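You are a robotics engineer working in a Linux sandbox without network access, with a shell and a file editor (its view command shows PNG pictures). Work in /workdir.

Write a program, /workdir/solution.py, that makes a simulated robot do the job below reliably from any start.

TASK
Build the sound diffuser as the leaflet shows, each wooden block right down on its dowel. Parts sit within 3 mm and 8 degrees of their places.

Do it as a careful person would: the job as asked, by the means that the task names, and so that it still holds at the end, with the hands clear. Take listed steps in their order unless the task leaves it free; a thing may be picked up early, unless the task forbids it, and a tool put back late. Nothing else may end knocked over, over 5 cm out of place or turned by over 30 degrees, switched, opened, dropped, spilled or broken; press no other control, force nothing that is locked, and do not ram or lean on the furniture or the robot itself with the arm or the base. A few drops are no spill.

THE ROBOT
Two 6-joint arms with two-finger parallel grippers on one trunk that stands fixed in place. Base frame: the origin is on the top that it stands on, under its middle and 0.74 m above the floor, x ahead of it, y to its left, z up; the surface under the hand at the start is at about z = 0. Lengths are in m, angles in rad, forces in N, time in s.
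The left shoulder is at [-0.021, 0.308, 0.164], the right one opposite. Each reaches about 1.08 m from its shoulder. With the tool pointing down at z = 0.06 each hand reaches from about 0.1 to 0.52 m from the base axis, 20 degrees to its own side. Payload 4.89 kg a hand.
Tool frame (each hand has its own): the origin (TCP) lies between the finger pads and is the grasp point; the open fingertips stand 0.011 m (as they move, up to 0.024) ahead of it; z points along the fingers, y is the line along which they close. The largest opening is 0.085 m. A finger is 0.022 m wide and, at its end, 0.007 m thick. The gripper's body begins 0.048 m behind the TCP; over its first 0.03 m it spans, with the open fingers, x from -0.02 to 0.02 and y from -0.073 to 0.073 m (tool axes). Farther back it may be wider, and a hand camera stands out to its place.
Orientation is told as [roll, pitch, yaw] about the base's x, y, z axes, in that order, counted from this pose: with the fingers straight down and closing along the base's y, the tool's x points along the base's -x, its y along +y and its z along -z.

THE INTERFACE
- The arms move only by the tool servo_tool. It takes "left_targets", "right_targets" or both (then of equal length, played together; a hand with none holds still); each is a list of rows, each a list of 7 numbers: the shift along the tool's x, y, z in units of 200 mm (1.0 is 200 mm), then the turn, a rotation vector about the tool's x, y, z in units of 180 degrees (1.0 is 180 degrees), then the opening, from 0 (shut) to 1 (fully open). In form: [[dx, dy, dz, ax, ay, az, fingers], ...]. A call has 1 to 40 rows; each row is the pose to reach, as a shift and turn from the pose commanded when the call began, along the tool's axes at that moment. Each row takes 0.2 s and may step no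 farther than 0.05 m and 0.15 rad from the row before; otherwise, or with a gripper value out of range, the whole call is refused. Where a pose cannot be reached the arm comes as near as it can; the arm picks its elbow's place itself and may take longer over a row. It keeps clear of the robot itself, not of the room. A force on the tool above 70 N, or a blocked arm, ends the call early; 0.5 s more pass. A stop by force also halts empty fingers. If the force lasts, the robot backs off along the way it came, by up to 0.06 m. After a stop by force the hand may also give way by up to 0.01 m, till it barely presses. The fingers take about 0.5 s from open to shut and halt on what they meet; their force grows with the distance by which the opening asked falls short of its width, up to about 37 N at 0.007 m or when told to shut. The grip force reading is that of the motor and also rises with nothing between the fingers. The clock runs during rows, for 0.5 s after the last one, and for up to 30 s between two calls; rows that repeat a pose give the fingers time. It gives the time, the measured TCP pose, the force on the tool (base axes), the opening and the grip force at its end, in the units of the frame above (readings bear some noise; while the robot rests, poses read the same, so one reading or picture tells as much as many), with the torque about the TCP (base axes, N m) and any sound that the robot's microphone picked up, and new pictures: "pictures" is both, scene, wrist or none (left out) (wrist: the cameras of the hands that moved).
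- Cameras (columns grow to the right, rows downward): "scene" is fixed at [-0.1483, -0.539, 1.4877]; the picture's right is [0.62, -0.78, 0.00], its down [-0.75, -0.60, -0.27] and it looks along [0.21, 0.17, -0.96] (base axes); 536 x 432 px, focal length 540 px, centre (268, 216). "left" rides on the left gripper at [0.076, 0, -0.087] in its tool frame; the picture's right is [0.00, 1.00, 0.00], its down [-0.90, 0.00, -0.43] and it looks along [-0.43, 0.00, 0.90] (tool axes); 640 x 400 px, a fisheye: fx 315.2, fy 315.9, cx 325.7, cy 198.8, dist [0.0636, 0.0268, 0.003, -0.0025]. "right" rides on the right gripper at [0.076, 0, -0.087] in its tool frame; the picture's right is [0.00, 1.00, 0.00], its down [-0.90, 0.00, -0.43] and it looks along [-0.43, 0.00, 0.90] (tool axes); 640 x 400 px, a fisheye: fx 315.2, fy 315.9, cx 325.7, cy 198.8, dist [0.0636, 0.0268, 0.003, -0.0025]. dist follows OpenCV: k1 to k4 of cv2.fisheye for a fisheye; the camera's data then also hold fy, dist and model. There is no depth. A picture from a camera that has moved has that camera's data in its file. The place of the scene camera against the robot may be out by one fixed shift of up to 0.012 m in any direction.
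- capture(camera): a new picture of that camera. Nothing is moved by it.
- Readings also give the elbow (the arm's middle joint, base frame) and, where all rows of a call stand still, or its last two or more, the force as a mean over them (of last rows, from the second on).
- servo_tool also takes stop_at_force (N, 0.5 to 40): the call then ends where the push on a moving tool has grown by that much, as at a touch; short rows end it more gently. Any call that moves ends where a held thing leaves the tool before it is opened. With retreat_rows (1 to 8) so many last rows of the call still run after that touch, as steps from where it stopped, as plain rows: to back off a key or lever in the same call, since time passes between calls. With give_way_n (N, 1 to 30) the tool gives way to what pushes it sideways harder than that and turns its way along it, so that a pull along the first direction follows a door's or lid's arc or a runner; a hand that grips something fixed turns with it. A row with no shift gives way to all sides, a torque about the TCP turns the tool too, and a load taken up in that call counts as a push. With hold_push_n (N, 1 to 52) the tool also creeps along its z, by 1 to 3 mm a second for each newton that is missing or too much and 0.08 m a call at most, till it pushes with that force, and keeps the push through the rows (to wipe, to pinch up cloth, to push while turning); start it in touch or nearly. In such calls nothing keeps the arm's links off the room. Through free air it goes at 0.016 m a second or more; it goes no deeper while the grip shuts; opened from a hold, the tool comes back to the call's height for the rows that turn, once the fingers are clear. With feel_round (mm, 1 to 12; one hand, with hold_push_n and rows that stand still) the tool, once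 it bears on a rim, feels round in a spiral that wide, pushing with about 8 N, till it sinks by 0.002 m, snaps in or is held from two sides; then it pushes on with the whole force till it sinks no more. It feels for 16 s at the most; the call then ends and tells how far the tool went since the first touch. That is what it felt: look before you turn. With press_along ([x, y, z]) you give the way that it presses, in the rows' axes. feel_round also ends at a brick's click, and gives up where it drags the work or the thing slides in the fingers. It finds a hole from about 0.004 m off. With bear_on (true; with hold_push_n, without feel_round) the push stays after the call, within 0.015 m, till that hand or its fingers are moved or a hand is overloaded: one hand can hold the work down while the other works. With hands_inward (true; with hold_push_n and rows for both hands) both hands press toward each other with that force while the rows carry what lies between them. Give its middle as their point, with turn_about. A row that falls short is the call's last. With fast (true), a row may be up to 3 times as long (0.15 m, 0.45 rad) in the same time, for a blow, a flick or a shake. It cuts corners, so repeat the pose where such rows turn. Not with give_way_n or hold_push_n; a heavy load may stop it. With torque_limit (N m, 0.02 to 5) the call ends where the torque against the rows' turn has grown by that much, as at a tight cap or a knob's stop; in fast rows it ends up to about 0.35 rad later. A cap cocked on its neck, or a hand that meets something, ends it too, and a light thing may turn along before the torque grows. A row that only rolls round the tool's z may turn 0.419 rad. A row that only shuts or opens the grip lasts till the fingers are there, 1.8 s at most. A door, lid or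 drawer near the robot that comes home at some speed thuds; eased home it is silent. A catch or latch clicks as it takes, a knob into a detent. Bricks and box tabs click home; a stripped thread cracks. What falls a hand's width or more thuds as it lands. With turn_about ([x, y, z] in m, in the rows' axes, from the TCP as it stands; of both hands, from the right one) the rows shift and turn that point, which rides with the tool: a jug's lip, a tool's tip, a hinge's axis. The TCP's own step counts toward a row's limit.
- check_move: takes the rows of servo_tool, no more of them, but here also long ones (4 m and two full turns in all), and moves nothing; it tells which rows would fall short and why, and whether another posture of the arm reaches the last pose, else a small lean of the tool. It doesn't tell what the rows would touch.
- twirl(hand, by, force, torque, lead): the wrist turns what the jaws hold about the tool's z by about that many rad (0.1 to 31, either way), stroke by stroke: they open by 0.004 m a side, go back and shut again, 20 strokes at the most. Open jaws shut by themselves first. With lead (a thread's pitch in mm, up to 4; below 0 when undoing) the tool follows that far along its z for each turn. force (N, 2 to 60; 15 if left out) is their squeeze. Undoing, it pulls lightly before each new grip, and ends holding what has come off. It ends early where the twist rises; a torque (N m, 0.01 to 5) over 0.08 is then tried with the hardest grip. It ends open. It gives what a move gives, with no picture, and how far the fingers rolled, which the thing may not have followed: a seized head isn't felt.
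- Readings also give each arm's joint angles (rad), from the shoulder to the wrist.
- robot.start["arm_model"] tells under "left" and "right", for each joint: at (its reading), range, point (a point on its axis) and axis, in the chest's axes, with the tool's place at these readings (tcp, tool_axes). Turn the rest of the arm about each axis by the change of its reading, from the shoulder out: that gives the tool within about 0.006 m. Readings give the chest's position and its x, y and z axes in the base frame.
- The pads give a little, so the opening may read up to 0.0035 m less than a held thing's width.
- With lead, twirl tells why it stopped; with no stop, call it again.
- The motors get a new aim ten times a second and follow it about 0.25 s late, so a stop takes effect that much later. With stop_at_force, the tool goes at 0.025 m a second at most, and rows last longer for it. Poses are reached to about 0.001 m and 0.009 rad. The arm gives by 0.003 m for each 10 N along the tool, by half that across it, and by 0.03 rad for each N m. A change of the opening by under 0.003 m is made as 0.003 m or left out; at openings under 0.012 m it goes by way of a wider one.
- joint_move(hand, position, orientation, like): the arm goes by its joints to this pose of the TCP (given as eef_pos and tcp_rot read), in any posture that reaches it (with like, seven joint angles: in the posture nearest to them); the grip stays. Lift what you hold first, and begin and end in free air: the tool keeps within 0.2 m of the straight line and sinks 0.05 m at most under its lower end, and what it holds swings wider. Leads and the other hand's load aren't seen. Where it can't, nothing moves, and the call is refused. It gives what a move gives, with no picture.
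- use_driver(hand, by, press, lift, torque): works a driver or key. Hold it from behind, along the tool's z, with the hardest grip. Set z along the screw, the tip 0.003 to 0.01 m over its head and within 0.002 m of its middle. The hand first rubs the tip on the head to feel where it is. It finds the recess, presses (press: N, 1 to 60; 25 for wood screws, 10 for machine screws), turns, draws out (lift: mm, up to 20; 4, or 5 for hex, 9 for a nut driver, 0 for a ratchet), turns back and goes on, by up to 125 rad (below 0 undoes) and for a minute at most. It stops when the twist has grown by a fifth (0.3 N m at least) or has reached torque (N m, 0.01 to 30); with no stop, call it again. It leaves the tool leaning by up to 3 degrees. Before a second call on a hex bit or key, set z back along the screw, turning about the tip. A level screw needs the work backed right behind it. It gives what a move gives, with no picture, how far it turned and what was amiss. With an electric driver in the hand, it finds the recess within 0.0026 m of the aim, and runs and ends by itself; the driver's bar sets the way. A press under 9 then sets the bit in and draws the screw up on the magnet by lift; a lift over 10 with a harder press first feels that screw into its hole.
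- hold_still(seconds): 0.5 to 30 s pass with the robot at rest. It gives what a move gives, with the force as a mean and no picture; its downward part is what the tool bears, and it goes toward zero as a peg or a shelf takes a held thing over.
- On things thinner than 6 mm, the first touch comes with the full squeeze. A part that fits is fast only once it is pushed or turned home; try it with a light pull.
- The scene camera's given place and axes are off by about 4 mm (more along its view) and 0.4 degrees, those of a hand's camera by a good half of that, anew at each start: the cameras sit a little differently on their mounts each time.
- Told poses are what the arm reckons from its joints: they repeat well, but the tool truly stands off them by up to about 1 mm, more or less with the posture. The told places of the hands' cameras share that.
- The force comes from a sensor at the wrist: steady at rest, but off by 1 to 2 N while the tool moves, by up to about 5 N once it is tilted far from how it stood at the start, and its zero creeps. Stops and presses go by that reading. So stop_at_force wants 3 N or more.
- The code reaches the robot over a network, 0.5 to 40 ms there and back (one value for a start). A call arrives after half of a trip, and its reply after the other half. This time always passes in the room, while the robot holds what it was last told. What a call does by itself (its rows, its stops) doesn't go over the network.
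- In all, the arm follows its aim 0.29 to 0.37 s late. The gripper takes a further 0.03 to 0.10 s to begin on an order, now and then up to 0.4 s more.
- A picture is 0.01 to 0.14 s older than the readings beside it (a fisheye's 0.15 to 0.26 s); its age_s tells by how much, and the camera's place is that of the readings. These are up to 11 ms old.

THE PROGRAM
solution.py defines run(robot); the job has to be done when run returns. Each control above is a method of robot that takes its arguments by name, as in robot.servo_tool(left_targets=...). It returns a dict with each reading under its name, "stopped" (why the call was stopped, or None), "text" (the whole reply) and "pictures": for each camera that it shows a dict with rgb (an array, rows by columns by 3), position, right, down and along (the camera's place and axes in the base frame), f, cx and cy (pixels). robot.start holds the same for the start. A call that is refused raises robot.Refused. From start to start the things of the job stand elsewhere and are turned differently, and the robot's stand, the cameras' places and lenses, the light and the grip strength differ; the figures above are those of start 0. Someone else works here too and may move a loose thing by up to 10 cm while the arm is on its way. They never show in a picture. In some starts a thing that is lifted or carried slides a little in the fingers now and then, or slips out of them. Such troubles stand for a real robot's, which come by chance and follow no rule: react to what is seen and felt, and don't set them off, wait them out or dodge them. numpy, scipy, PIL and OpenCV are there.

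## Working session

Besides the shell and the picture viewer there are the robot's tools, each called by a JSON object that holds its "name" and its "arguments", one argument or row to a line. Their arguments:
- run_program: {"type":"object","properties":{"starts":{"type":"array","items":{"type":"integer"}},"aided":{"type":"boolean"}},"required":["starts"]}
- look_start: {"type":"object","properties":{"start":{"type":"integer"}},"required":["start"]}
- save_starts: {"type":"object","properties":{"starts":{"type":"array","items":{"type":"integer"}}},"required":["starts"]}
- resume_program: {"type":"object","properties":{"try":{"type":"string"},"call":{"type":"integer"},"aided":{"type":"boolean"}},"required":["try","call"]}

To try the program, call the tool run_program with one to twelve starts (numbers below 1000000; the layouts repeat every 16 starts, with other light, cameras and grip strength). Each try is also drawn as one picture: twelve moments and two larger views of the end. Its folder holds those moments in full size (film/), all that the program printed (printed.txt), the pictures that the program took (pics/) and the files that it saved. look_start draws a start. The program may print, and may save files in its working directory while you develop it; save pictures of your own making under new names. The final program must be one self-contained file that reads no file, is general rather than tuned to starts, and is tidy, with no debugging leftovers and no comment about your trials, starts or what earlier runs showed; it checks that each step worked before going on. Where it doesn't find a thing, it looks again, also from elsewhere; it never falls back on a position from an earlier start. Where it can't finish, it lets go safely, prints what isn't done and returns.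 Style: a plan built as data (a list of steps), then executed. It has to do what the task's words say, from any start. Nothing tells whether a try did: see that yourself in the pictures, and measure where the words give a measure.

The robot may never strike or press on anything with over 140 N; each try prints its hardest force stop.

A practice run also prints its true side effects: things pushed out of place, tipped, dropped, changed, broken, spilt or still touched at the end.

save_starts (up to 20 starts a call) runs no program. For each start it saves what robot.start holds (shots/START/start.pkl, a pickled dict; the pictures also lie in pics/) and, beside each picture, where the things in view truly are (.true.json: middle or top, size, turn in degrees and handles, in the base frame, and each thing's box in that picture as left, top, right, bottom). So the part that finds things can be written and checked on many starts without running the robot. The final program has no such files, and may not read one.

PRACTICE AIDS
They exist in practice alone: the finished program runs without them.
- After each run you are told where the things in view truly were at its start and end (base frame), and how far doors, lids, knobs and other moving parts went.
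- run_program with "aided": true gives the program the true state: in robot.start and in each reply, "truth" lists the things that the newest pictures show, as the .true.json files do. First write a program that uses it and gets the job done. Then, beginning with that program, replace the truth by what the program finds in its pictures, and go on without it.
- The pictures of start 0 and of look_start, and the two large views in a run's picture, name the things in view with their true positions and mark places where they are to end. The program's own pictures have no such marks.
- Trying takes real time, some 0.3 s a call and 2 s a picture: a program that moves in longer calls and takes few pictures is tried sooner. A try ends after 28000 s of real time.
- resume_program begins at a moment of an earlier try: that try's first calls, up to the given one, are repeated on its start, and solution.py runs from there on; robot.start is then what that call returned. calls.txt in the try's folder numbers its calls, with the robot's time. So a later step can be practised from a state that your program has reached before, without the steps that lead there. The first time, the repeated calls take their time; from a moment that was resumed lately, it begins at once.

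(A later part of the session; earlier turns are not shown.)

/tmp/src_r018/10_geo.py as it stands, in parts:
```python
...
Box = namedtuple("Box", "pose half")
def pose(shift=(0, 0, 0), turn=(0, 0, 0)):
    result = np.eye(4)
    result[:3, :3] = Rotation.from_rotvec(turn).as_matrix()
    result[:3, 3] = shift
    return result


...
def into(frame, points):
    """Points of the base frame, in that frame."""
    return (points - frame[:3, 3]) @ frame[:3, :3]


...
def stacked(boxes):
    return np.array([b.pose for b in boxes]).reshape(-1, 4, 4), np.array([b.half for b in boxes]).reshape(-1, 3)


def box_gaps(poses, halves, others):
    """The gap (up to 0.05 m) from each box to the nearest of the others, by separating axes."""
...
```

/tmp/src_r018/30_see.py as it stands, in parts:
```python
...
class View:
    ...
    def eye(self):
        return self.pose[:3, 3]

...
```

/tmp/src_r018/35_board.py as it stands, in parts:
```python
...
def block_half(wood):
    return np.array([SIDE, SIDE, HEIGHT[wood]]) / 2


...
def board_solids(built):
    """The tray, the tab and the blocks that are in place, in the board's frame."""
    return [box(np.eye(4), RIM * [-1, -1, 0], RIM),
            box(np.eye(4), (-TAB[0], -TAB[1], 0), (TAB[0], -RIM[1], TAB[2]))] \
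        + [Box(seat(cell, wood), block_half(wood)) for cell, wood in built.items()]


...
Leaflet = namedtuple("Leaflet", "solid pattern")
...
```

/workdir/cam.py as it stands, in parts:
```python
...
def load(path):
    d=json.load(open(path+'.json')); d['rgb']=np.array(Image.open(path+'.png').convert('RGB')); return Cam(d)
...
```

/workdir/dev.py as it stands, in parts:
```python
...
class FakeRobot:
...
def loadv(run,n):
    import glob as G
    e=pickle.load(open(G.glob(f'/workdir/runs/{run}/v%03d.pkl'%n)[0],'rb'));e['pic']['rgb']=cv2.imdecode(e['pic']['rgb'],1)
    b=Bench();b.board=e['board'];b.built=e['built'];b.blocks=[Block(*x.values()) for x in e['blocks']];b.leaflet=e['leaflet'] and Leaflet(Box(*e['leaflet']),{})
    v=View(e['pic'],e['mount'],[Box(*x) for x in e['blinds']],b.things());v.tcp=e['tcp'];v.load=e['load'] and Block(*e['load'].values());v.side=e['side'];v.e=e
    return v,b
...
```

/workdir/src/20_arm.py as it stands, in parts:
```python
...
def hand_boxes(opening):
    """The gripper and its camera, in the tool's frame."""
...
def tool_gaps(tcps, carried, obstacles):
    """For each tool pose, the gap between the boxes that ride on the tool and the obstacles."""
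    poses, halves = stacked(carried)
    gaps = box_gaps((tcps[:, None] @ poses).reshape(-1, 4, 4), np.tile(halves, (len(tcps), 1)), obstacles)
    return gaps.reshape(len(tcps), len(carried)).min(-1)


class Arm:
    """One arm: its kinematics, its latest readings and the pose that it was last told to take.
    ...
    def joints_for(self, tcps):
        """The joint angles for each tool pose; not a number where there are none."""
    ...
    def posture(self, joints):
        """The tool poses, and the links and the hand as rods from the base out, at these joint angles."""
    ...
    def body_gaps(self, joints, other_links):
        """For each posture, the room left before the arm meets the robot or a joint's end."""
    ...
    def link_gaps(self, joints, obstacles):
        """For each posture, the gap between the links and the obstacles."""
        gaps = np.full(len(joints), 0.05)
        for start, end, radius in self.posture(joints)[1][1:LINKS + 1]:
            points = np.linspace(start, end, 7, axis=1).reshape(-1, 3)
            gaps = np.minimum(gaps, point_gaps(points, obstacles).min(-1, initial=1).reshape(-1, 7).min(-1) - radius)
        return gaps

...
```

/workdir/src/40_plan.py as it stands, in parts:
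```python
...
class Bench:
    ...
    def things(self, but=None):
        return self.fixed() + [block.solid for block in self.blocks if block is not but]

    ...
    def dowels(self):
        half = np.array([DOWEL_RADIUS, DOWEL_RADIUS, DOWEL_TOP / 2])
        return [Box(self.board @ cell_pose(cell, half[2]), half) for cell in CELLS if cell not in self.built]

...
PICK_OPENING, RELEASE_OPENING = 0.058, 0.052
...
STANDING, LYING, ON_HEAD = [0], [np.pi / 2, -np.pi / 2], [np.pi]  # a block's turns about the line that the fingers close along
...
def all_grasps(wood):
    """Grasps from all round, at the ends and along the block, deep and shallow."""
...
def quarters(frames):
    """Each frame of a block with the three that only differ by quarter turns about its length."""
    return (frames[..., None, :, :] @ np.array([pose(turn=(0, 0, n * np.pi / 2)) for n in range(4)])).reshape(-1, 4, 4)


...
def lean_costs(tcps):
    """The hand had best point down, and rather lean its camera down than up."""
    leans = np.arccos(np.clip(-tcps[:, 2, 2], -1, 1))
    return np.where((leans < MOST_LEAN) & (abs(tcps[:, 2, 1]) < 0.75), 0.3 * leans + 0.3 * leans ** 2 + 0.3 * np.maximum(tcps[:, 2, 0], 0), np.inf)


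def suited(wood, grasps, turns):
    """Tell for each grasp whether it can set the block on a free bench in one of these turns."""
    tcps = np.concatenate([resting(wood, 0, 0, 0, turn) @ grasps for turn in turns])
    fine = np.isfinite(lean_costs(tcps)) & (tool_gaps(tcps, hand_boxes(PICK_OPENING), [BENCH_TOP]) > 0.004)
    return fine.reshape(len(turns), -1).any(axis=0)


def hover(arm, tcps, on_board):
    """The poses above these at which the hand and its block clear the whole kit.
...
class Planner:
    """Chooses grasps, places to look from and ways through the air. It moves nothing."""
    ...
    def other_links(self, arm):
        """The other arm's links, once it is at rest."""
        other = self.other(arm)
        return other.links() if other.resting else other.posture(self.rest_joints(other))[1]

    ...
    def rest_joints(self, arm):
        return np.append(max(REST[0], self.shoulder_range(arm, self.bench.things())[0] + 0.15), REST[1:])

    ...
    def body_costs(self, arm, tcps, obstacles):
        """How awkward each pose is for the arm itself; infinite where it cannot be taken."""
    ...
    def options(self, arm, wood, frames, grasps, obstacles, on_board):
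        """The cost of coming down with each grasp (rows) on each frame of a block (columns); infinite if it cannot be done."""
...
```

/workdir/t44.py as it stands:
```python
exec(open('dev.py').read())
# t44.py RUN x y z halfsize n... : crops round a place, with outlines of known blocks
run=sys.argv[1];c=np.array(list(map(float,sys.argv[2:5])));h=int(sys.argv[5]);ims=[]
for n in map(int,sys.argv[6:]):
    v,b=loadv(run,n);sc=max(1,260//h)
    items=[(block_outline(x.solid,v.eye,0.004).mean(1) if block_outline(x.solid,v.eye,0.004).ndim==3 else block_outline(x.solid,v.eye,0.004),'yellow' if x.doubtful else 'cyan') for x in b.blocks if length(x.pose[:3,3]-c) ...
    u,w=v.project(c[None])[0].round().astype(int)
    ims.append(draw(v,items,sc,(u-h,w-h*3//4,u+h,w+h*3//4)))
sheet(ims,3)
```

View /workdir/v/a.png

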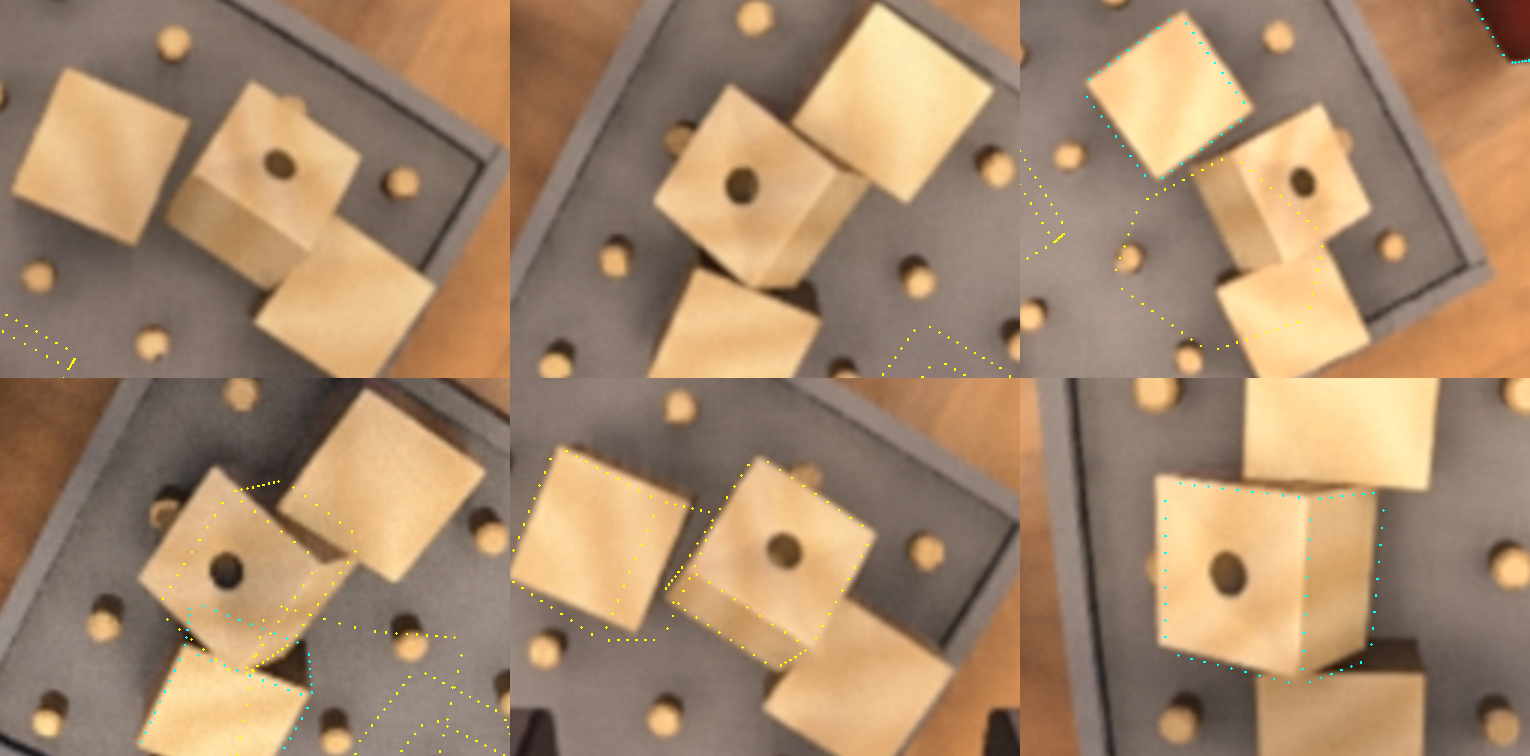

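```bash
cd /workdir; awk '/LOST/{f=1} f' runs/020_start53/log.txt | grep -v "fit_board\|fit_block" | cut -c1-200 | head -90
```

```text
 326.4 LOST maple (0.1815 -0.0835 0.1669 y-124.3)
 327.4    seat [] waiting set()
 330.5   view 36 right (0.1802 -0.1046 0.2521 y-120.4) cpu 35
 330.5    new ['c (0.182 -0.164 0.028 z1.00) m0.93/d0.33/p0.0', 'c (0.290 -0.161 0.027 z1.00) m0.92/d0.35/p0.0', 'p (0.300 -0.240 0.040 z1.00) m0.92/d0.36/p0.0', 'm (0.187 -0.067 0.015 z1.00) m0.86/d0
 330.5    lacking [0, 1, 1, 0] missing ['p? (0.336 -0.079 0.040 z1.00) m0.72/d0.39/p1.2', 'c? (0.325 0.031 0.027 z1.00) m0.86/d0.43/p1.2']
 330.5    fallen ['cherry', 'padauk'] ['c~? (0.321 -0.202 0.154 z0.70) m0.56/d0.26/p0.0'] cpu 39
 341.5   view 37 right (0.3600 -0.0296 0.2752 y119.8) cpu 40
 341.5    new ['c (0.325 0.031 0.027 z1.00) m0.90/d0.37/p0.0']
 341.5    lacking [0, 0, 1, 0] missing ['p? (0.336 -0.079 0.040 z1.00) m0.72/d0.39/p1.2']
 341.5    fallen ['padauk'] [] cpu 43
 349.1   view 38 right (0.3012 -0.1400 0.2867 y59.8) cpu 43
 349.1    new ['p (0.337 -0.079 0.040 z1.00) m0.80/d0.36/p0.0']
 349.1    lacking [0, 0, 0, 0] missing []
 349.1    fallen [] [] cpu 45
 349.1   planned maple (1, 3) 0.72 cpu 46
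 349.1 PICK right maple m (0.187 -0.067 0.015 z1.00) m0.86/d0.35/p1.2 lean 0.20 -> (1, 3) (0.2435 -0.4823 0.0330 y-169.1) z1 
 359.2   view 39 right (0.1851 -0.0665 0.1780 y-171.2) cpu 47
 365.8   view 40 right (0.1837 -0.0665 0.0692 y-170.7) cpu 47
 368.3    lower False h 0.0000 dz -0.0 [-0.0 -0.5 0.0 mm -2 3 -0 mrad] [0.6, -0.1, -0.2]
 379.7   view 41 right (0.2465 -0.4819 0.1946 y10.9) cpu 47
 383.4    stop (0.2453 -0.4818 0.1197 y10.9) [0.3, -0.2, 0.3] 0.03 stopped in row 4 (right hand): the held thing left the tool; the commanded pose is now the measured one []
 383.4   ! lower the maple block slipped from the fingers
 383.4   ! insert the maple block slipped from the fingers
 383.4 LOST maple (0.2453 -0.4818 0.1197 y10.9)
 389.5   view 42 right (0.3327 -0.4582 0.2233 y59.9) cpu 48
 389.5    seat 3 waiting set()
 395.1   view 43 right (0.3161 -0.5350 0.2429 y150.2) cpu 48
 395.1    new ['c (0.124 -0.583 0.027 z1.00) m0.88/d0.38/p0.0']
 395.1    lacking [1, 0, 2, 1] missing ['p? (0.286 -0.674 0.040 z1.00) m0.80/d0.13/p1.2', 'w? (0.371 -0.602 0.052 z1.00) m0.76/d0.37/p0.9', 'p? (0.296 -0.618 0.040 z1.00) m0.81/d0.11/p1.2', 'm? (0.245
 395.1    fallen ['maple', 'walnut', 'padauk'] ['m~? (0.242 -0.464 0.043 z0.88) m0.97/d0.33/p0.0', 'm~? (0.251 -0.478 0.113 z0.29) m0.55/d0.25/p0.0'] cpu 55
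 407.1   view 44 right (0.2925 -0.6238 0.2961 y-119.8) cpu 55
 407.1    new ['p (0.297 -0.617 0.040 z1.00) m0.90/d0.36/p0.0', 'p (0.288 -0.674 0.040 z1.00) m0.79/d0.36/p0.0']
 407.1    lacking [1, 0, 0, 1] missing ['m~? (0.251 -0.478 0.113 z0.29) m0.55/d0.25/p0.0', 'w? (0.371 -0.602 0.052 z1.00) m0.76/d0.37/p0.9']
 407.1    fallen ['maple', 'walnut'] [] cpu 64
 421.0   view 45 right (0.3672 -0.5937 0.2162 y-60.0) cpu 65
 421.0    new ['w (0.371 -0.600 0.053 z1.00) m0.87/d0.27/p0.0']
 421.0    lacking [1, 0, 0, 0] missing ['m~? (0.251 -0.478 0.113 z0.29) m0.55/d0.25/p0.0']
 421.0    fallen ['maple'] ['m~? (0.242 -0.464 0.043 z0.88) m0.97/d0.32/p0.0'] cpu 72
 431.5   view 46 right (0.3000 -0.5675 0.2424 y-90.0) cpu 72
 431.5    lacking [1, 0, 0, 0] missing ['m~? (0.242 -0.464 0.043 z0.88) m0.97/d0.32/p0.7']
 431.5    fallen ['maple'] ['m~? (0.242 -0.464 0.043 z-0.86) m0.97/d0.32/p0.0'] cpu 82
 452.9   view 47 right (0.3130 -0.4239 0.2872 y30.1) cpu 82
 452.9    lacking [1, 0, 0, 0] missing ['m~? (0.242 -0.464 0.043 z0.86) m0.97/d0.32/p0.7']
 452.9    fallen ['maple'] ['m~ (0.242 -0.463 0.039 z0.88) m0.97/d0.33/p0.0'] cpu 93
 452.9    hole m~ (0.242 -0.463 0.039 z0.88) m0.97/d0.33/p1.2
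 452.9   planned maple (1, 3) 0.88 cpu 98
 452.9 PICK right maple m (0.165 -0.229 0.015 z1.00) m0.80/d0.35/p1.2 lean 0.20 -> (1, 3) (0.2437 -0.4822 0.0330 y100.9) z1 
 472.4   view 48 right (0.1657 -0.2262 0.1781 y88.5) cpu 98
 478.9   view 49 right (0.1648 -0.2269 0.0694 y88.5) cpu 98
 481.7    lower False h 0.0000 dz -0.1 [0.2 0.2 0.1 mm 1 1 -5 mrad] [0.1, -1.2, 0.3]
 494.1   view 50 right (0.2442 -0.4849 0.1945 y-79.0) cpu 99
 499.2    lower True h 0.0220 dz 45.2 [-8.3 -0.3 -44.4 mm 2 -3 0 mrad] [-0.1, 0.4, 0.4]
 500.4    seat [] waiting set()
 502.3   view 51 right (0.2439 -0.4853 0.1952 y-79.0) cpu 99
 507.5    lower True h 0.0220 dz 46.1 [-7.9 -0.7 -45.5 mm 2 4 -0 mrad] [0.0, 0.5, 1.8]
 508.7    seat [] waiting set()
 510.6   view 52 right (0.2443 -0.4844 0.1953 y-79.0) cpu 99
 515.8    lower True h 0.0220 dz 45.4 [-7.2 -0.4 -44.9 mm 0 2 -3 mrad] [-0.1, 0.2, 0.9]
 517.0    seat [] waiting set()
 517.0   ! insert the maple block does not go onto its dowel
 523.0   view 53 right (0.1819 -0.0259 0.1779 y29.9) cpu 99
 530.0   view 54 right (0.1792 -0.0260 0.0554 y30.0) cpu 99
 532.7    lower True h -0.0120 dz 0.5 [-0.1 0.0 -0.5 mm -2 4 3 mrad] [-0.3, -0.9, 1.3]
 536.1   view 55 right (0.1789 -0.0261 0.1780 y29.4) cpu 100
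 536.1    hole m~ (0.242 -0.463 0.039 z0.88) m0.97/d0.33/p1.2
 536.1   planned maple (1, 3) 0.77 cpu 104
 536.1 PICK right maple m (0.179 -0.026 0.015 z1.00) m0.00/d0.26/p1.2 lean 0.20 -> (1, 3) (0.2435 -0.4827 0.0330 y100.9) z1 
 542.6   view 56 right (0.1813 -0.0247 0.1777 y29.0) cpu 104
 549.0   view 57 right (0.1811 -0.0252 0.0692 y29.0) cpu 104
 551.5    lower False h 0.0000 dz -0.0 [-0.4 0.1 0.1 mm 4 -1 -1 mrad] [0.7, -0.1, 1.0]
 559.6   view 58 right (0.2443 -0.4852 0.1959 y-79.0) cpu 105
 564.7    lower True h 0.0220 dz 45.8 [-8.5 -0.3 -45.0 mm 1 6 -5 mrad] [0.1, 0.3, 1.1]
 566.0    seat [] waiting set()
 567.9   view 59 right (0.2444 -0.4849 0.1956 y-79.1) cpu 105
 573.0    lower True h 0.0220 dz 45.2 [-7.8 0.1 -44.5 mm 4 0 2 mrad] [0.4, 0.1, 0.6]
 574.3    seat [] waiting set()
 576.1   view 60 right (0.2434 -0.4855 0.1956 y-79.1) cpu 105
 581.3    lower True h 0.0220 dz 45.2 [-7.5 -0.6 -44.6 mm -1 -3 -1 mrad] [0.1, 0.5, 1.0]
 582.6    seat [] waiting set()
 582.6   ! insert the maple block does not go onto its dowel
 588.7   view 61 right (0.1807 -0.0254 0.1782 y30.1) cpu 105
 595.8   view 62 right (0.1794 -0.0248 0.0529 y30.0) cpu 105
 598.6    lower True h -0.0120 dz 0.7 [0.4 0.6 -0.8 mm 4 2 1 mrad] [0.8, -0.1, 1.3]
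 602.2   view 63 right (0.1801 -0.0261 0.1756 y29.5) cpu 106
 602.2    hole m~ (0.242 -0.463 0.039 z0.88) m0.97/d0.33/p1.2
 602.2   planned maple (1, 3) 0.77 cpu 111
 602.2 PICK right maple m (0.179 -0.027 0.015 z1.00) m0.00/d0.25/p1.2 lean 0.20 -> (1, 3) (0.2435 -0.4826 0.0330 y100.9) z1 
 609.0   view 64 right (0.1807 -0.0249 0.1777 y29.5) cpu 111
 615.4   view 65 right (0.1818 -0.0256 0.0696 y29.5) cpu 111
 617.9    lower False h 0.0000 dz -0.5 [-0.1 -0.4 0.6 mm -2 1 1 mrad] [0.3, 0.0, 1.2]
```

```bash
cd /workdir; cat >> dev.py <<'E'
def state(run,n):
    v,b=loadv(run,n)
    w=pickle.load(open(f'runs/{run}/world.pkl','rb'));b.leaflet=Leaflet(Box(*w[1]),w[2]);b.extent=[p[:2,3] for _,p in w[3]]
    return v,b,planner_for(b)
def planner_for(b):
    arms=[Arm(FakeRobot(0),k) for k in('right','left')];P=Planner(arms,b)
    for a in arms: a.angles=P.rest_joints(a);a.aim=a.tcp=a.posture(a.angles)[0];a.resting=a.calibrated=True
    return P
E
cat > t45.py <<'E'
exec(open('dev.py').read())
for run,n in (('020_start53',48),('020_start56',55)):
    v,b,P=state(run,n);x=[x for x in b.blocks if not x.standing][0];print(run,x.pose,into(b.board,x.pose[:3,3]),b.built)
    G=all_grasps(x.wood);print(len(G));obs=b.things(x)
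    tcps=(quarters(x.pose)@G[:,None]).reshape(-1,4,4);ok=np.isfinite(lean_costs(tcps));print('lean',ok.sum())
    hand=hand_boxes(PICK_OPENING)
    g1=tool_gaps(tcps,hand,obs);g2=tool_gaps(tcps,hand,b.dowels());print('obs',(ok&(g1>.0025)).sum(),'dowels',(ok&(g2>.0025)).sum(),'both',(ok&(g1>.0025)&(g2>.0025)).sum(),np.sort(np.minimum(g1,g2)[ok])[-5:])
    for a in P.arms:
        c=P.options(a,x.wood,quarters(x.pose),G,obs,False);print(a.side,np.isfinite(c).sum(),c.min())
        for turns in (STANDING,LYING,ON_HEAD): print('  ',np.isfinite(c[suited(x.wood,G,turns)]).sum())
    print('block gap',box_gaps(*stacked([x.solid]),obs),box_gaps(*stacked([x.solid]),b.dowels()))
E
python3 t45.py; python3 t44.py 020_start53 0.242 -0.463 0.04 85 42 43 46 47 50 51
```

```text
020_start53 [[ 0.0094  0.9999  0.0068  0.2418]
 [-0.8813  0.0051  0.4726 -0.4633]
 [ 0.4725 -0.0105  0.8813  0.0391]
 [ 0.      0.      0.      1.    ]] [-0.0231  0.0613  0.0391] {(0, 0): 'maple', (3, 1): 'maple', (1, 1): 'maple'}
252
lean 298
obs 124 dowels 104 both 92 [0.0141 0.0147 0.0147 0.0149 0.0149]
right 0 inf
   0
   0
   0
left 0 inf
   0
   0
   0
block gap [-0.0088] [-0.0026]
020_start56 [[-0.049  -0.9954 -0.0818  0.3293]
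 [-0.8463  0.0849 -0.526  -0.3592]
 [ 0.5305  0.0434 -0.8466  0.0414]
 [ 0.      0.      0.      1.    ]] [-0.0577  0.0214  0.0414] {(1, 3): 'maple', (4, 2): 'maple', (1, 1): 'maple', (3, 1): 'maple'}
252
lean 316
obs 0 dowels 172 both 0 [-0.0019 -0.0009 -0.0009  0.0001  0.0001]
right 0 inf
   0
   0
   0
left 0 inf
   0
   0
   0
block gap [-0.0077] [-0.0017]
```

View /workdir/v/a.png

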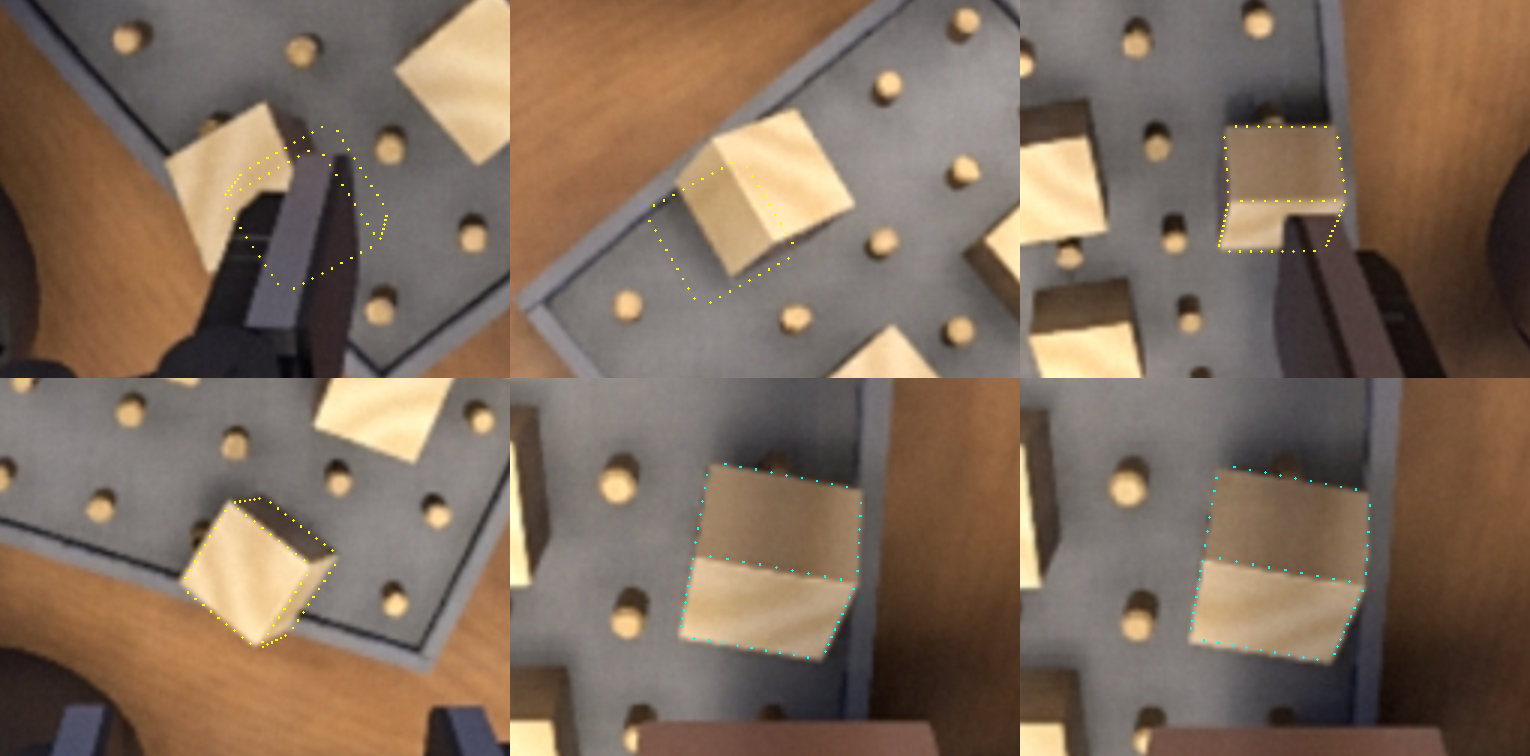

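```bash
cd /workdir; cat > t45.py <<'E'
exec(open('dev.py').read())
for run,n in (('020_start53',48),):
    v,b,P=state(run,n);x=[x for x in b.blocks if not x.standing][0]
    G=all_grasps(x.wood);obs=b.things(x)
    tcps=(quarters(x.pose)@G[:,None]).reshape(-1,4,4);hand=hand_boxes(PICK_OPENING)
    ok=np.isfinite(lean_costs(tcps))&(tool_gaps(tcps,hand,obs+b.dowels())>.0025)
    for a in P.arms:
        rises=hover(a,tcps,False)-tcps;print(a.side)
        for share in (0,.08,.25,.5,.75,1):
            T=(tcps+share*rises)[ok];g=G[np.nonzero(ok)[0]//4]
            bc=np.isfinite(P.body_costs(a,T,obs));sg=tool_gaps(T@np.linalg.inv(g),[Box(np.eye(4),block_half('maple')-.004*(share<.1))],obs)+.002>0;hg=tool_gaps(T,hand,obs)>0
            print(share,bc.sum(),sg.sum(),hg.sum())
    a=P.arms[0];T=tcps[ok];j=a.joints_for(T);bg=a.body_gaps(j,P.other_links(a));lg=a.link_gaps(j,obs)
    for k in np.argsort(-bg)[:12]: print(T[k,:3,3],T[k,:3,2].round(2),T[k,:3,1].round(2),j[k].round(2),'%.3f %.3f'%(bg[k],lg[k]))
print(board_solids({}))
E
python3 t45.py; cat src/39_fallen.py
```

```text
right
0 20 0 92
0.08 21 92 92
0.25 9 92 92
0.5 40 92 92
0.75 40 92 92
1 40 92 92
left
0 0 0 92
0.08 0 92 92
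0.25 0 92 92
0.5 0 92 92
0.75 0 92 92
1 0 92 92
[ 0.2421 -0.487   0.0586] [-0.01  0.77 -0.64] [ 1.    0.01 -0.01] [-1.38 -0.08  2.52  1.56  1.44  0.12] 0.026 0.023
[ 0.2421 -0.4846  0.0593] [-0.01  0.63 -0.77] [-1.   -0.01  0.01] [-1.36 -0.28  2.58  1.63  1.45 -2.97] 0.025 0.041
[ 0.242  -0.4789  0.057 ] [-0.01  0.77 -0.64] [ 1.    0.01 -0.01] [-1.38 -0.09  2.54  1.57  1.43  0.13] 0.022 0.028
[ 0.2421 -0.4851  0.0621] [-0.01  0.77 -0.64] [ 1.    0.01 -0.01] [-1.38 -0.1   2.52  1.55  1.44  0.13] 0.022 0.026
[ 0.2421 -0.4828  0.0628] [-0.01  0.63 -0.77] [-1.   -0.01  0.01] [-1.35 -0.29  2.58  1.61  1.45 -2.97] 0.021 0.044
[ 0.2421 -0.4796  0.0626] [-0.01  0.47 -0.88] [-1.   -0.01  0.01] [-1.31 -0.49  2.65  1.68  1.46 -2.91] 0.018 0.050
[ 0.242  -0.4758  0.0602] [-0.01  0.63 -0.77] [-1.   -0.01  0.01] [-1.35 -0.3   2.6   1.62  1.44 -2.97] 0.018 0.048
[ 0.2421 -0.4809  0.0663] [-0.01  0.63 -0.77] [-1.   -0.01  0.01] [-1.35 -0.31  2.58  1.6   1.44 -2.97] 0.018 0.048
[ 0.242  -0.474   0.0591] [-0.01  0.47 -0.88] [-1.   -0.01  0.01] [-1.3  -0.5   2.66  1.68  1.46 -2.9 ] 0.016 0.050
[ 0.2421 -0.4777  0.0662] [-0.01  0.47 -0.88] [-1.   -0.01  0.01] [-1.31 -0.51  2.64  1.66  1.46 -2.91] 0.015 0.050
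[ 0.2421 -0.4721  0.0626] [-0.01  0.47 -0.88] [-1.   -0.01  0.01] [-1.3  -0.52  2.66  1.66  1.46 -2.9 ] 0.013 0.050
[ 0.2421 -0.4846  0.0593] [-0.01  0.63 -0.77] [ 1.    0.01 -0.01] [-1.36 -0.28  2.58  1.63  1.45  0.17] 0.009 0.041
[Box(pose=array([[1.    , 0.    , 0.    , 0.    ],
       [0.    , 1.    , 0.    , 0.    ],
       [0.    , 0.    , 1.    , 0.0125],
       [0.    , 0.    , 0.    , 1.    ]]), half=array([0.1135, 0.0925, 0.0125])), Box(pose=array([[ 1.    ,  0.    ,  0.    ,  0.    ],
       [ 0.    ,  1.    ,  0.    , -0.1005],
       [ 0.    ,  0.    ,  1.    ,  0.01  ],
       [ 0.    ,  0.    ,  0.    ,  1.    ]]), half=array([0.08 , 0.008, 0.01 ]))]
# ------------------------------------------------------------------ fallen blocks

EDGE_FACES = np.array([(a, b) for a in range(6) for b in range(a) if a - b != 3])
EDGE_SPOTS = np.array([FACES[a] + FACES[b] + np.outer(np.linspace(-0.8, 0.8, 4), np.cross(FACES[a], FACES[b]))
                       for a, b in EDGE_FACES])


class Clues:
    """What one picture tells about a block of this wood that is not among the known things."""

    def __init__(self, view, wood, known):
        self.view, self.half = view, block_half(wood)
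        pixels = np.moveaxis(np.indices(view.rgb.shape[:2])[::-1], 0, -1)
        twins = [solid for solid in known if np.allclose(solid.half, self.half, atol=0.003)]
        depth, twin_depth = (ray_depths(view.eye, view.rays(pixels[::2, ::2]), boxes).repeat(2, axis=0).repeat(2, axis=1)
                             for boxes in (view.blinds + known, twins))
        self.depth = np.pad(depth[1:-1, 1:-1], 1)
        colours = cv2.GaussianBlur(view.rgb, (0, 0), 0.8)
        tints = tint(colours) - view.bench
        rival = np.minimum(tint_miss(tints, 0), tint_miss(tints, TRAY_TINT)).clip(max=0.25)
        self.likeness = np.clip((rival[..., None] - face_misses(tints, wood)) / 0.1, -1, (twin_depth > depth)[..., None])
        across, down = colour_slopes(colours)
        edges = ((across + 1j * down) ** 2).sum(-1) / ((across ** 2 + down ** 2).sum(-1) + 0.06 ** 2)
        self.edges = [ndimage.gaussian_filter(edges, blur) * np.hypot(1, 0.7 * blur) for blur in (4, 2, 1)]

    def find(self, points):
        """Where the points fall in the picture, and whether no known thing hides them."""
        pixels = self.view.project(points)
        column, row = np.moveaxis(np.clip(np.rint(pixels).astype(int), 0, np.array(self.depth.shape[::-1]) - 1), -1, 0)
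        return pixels, (row, column), length(points - self.view.eye) < self.depth[row, column]

    def middles(self, points):
        """How much each point looks like the middle of such a block."""
        _, at, shown = self.find(points)
        return cv2.GaussianBlur(self.likeness[..., 1] * (self.depth > 0.15), (0, 0), 8)[at] * shown

    def scores(self, middles, turns, stage):
        """How well each pose of the block agrees with the colours and the edges; later stages are sharper."""
        def placed(spots):
            return (spots.reshape(-1, 3) * self.half @ turns.transpose(0, 2, 1) + middles[:, None]).reshape(-1, *spots.shape)

        normals = FACES @ turns.transpose(0, 2, 1)
        facing = (unit(self.view.eye - placed(FACES)) * normals).sum(-1)
        _, at, shown = self.find(placed(FACE_SPOTS))
        shade = np.digitize(normals[..., 2], SLOPES)[..., None]
        colour = ((self.likeness[(*at, shade)] * shown).mean(-1) * np.maximum(facing, 0)).sum(-1)
        pixels, at, shown = self.find(placed(EDGE_SPOTS))
        along = unit(pixels[:, :, -1] - pixels[:, :, 0]) @ [1, -1j]
        edges = -(self.edges[stage][at] * along[..., None] ** 2).real
        return 0.4 * colour + (((edges - 0.2) * shown).mean(-1) * (facing[:, EDGE_FACES].max(-1) > 0.05)).sum(-1) / 6


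def best_pose(clues, wood, seed, known):
    """Breed poses round the seed. Return the best agreement with all pictures, and its pose."""
    chance, half = np.random.default_rng(0), block_half(wood)
    core = np.outer((-1, 0, 1), (half[2] - half.min()) * UP)
    middles, turns = seed + chance.normal(0, 0.008, (5000, 3)), Rotation.random(5000, chance)
    for step in range(15):
        axes = turns.as_matrix()
        room = point_gaps((core @ axes.transpose(0, 2, 1) + middles[:, None]).reshape(-1, 3), known).reshape(len(axes), -1).min(-1)
        scores = sum(clue.scores(middles, axes, step // 5) for clue in clues) - 200 * np.maximum(half.min() - 0.005 - room, 0)
        best = np.argsort(-scores)[:int(200 * 0.8 ** step)]
        parents = np.resize(best, 1000)
        spread = 0.85 ** step * chance.random((1000, 1)) * (np.arange(1000) >= len(best))[:, None]
        middles = middles[parents] + 0.008 * spread * chance.normal(size=(1000, 3))
        turns = Rotation.from_rotvec(0.3 * spread * chance.normal(size=(1000, 3))) * turns[parents]
    return scores.max(), settled(pose(middles[0], turns[0].as_rotvec()), wood)


def settled(frame, wood):
    """The pose flat on the bench, if this one is close to it."""
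    normal = max(FACES @ frame[:3, :3].T, key=lambda normal: normal[2])
    flat = pose(frame[:3, 3]) @ pose(turn=np.cross(normal, UP)) @ pose(-frame[:3, 3]) @ frame
    drop = flat[2, 3] - abs(flat[2, :3]) @ block_half(wood)
    return raised(flat, -drop) if normal[2] > 0.994 and drop < 0.005 else frame


def fallen_candidates(views, wood, known):
    """Scores and poses for a block of this wood, from the places where its colour gathers."""
    solids = [Box(solid.pose, solid.half + (0.002 if solid.half[0] == SIDE / 2 else -0.004)) for solid in known + [BENCH_TOP]]
    clues = [Clues(view, wood, solids) for view in views]
    points = np.array([level_grid(views[-1].eye * [0.5, 1, 0], 0.5, z, 0.008) for z in np.arange(0.018, 0.18, 0.008)])
    worth = sum(clue.middles(points) for clue in clues)
    worth[worth > 0.5] *= point_gaps(points[worth > 0.5], solids).min(axis=1) > 0.012
    peaks = (worth == ndimage.maximum_filter(worth, 5)) & (worth > 0.5)
    seeds, candidates = points[peaks][np.argsort(-worth[peaks])], []
    while len(seeds) and len(candidates) < 5:
        near = [solid for solid, gap in zip(solids, point_gaps(seeds[:1], solids)[0]) if gap < 0.1]
        candidates.append(best_pose([clue for clue in clues if clue.view.frames(seeds[0])], wood, seeds[0], near + [BENCH_TOP]))
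        seeds = seeds[1:][point_gaps(seeds[1:], [Box(candidates[-1][1], block_half(wood))])[:, 0] > 0]
    return candidates


def find_fallen(views, woods, known):
    """Blocks of these woods in any pose. Those that only one picture shows well are doubtful."""
    guesses = [(score, wood, frame) for wood in woods for score, frame in fallen_candidates(views, wood, known)]
    found = []
    for _, wood, frame in sorted(guesses, key=lambda guess: -guess[0]):
        others = known + [other.solid for other in found]
        block, *rest = sorted((judge_block(view, wood, frame, others, 0.002) for view in views), key=lambda block: -block.merit)
        if block.merit > 0.55 and box_gaps(*stacked([block.solid]), others)[0] > -0.01:
            block.doubtful = not rest or rest[0].merit < 0.62 or block.merit < 0.7
            found.append(block)
    return found
```

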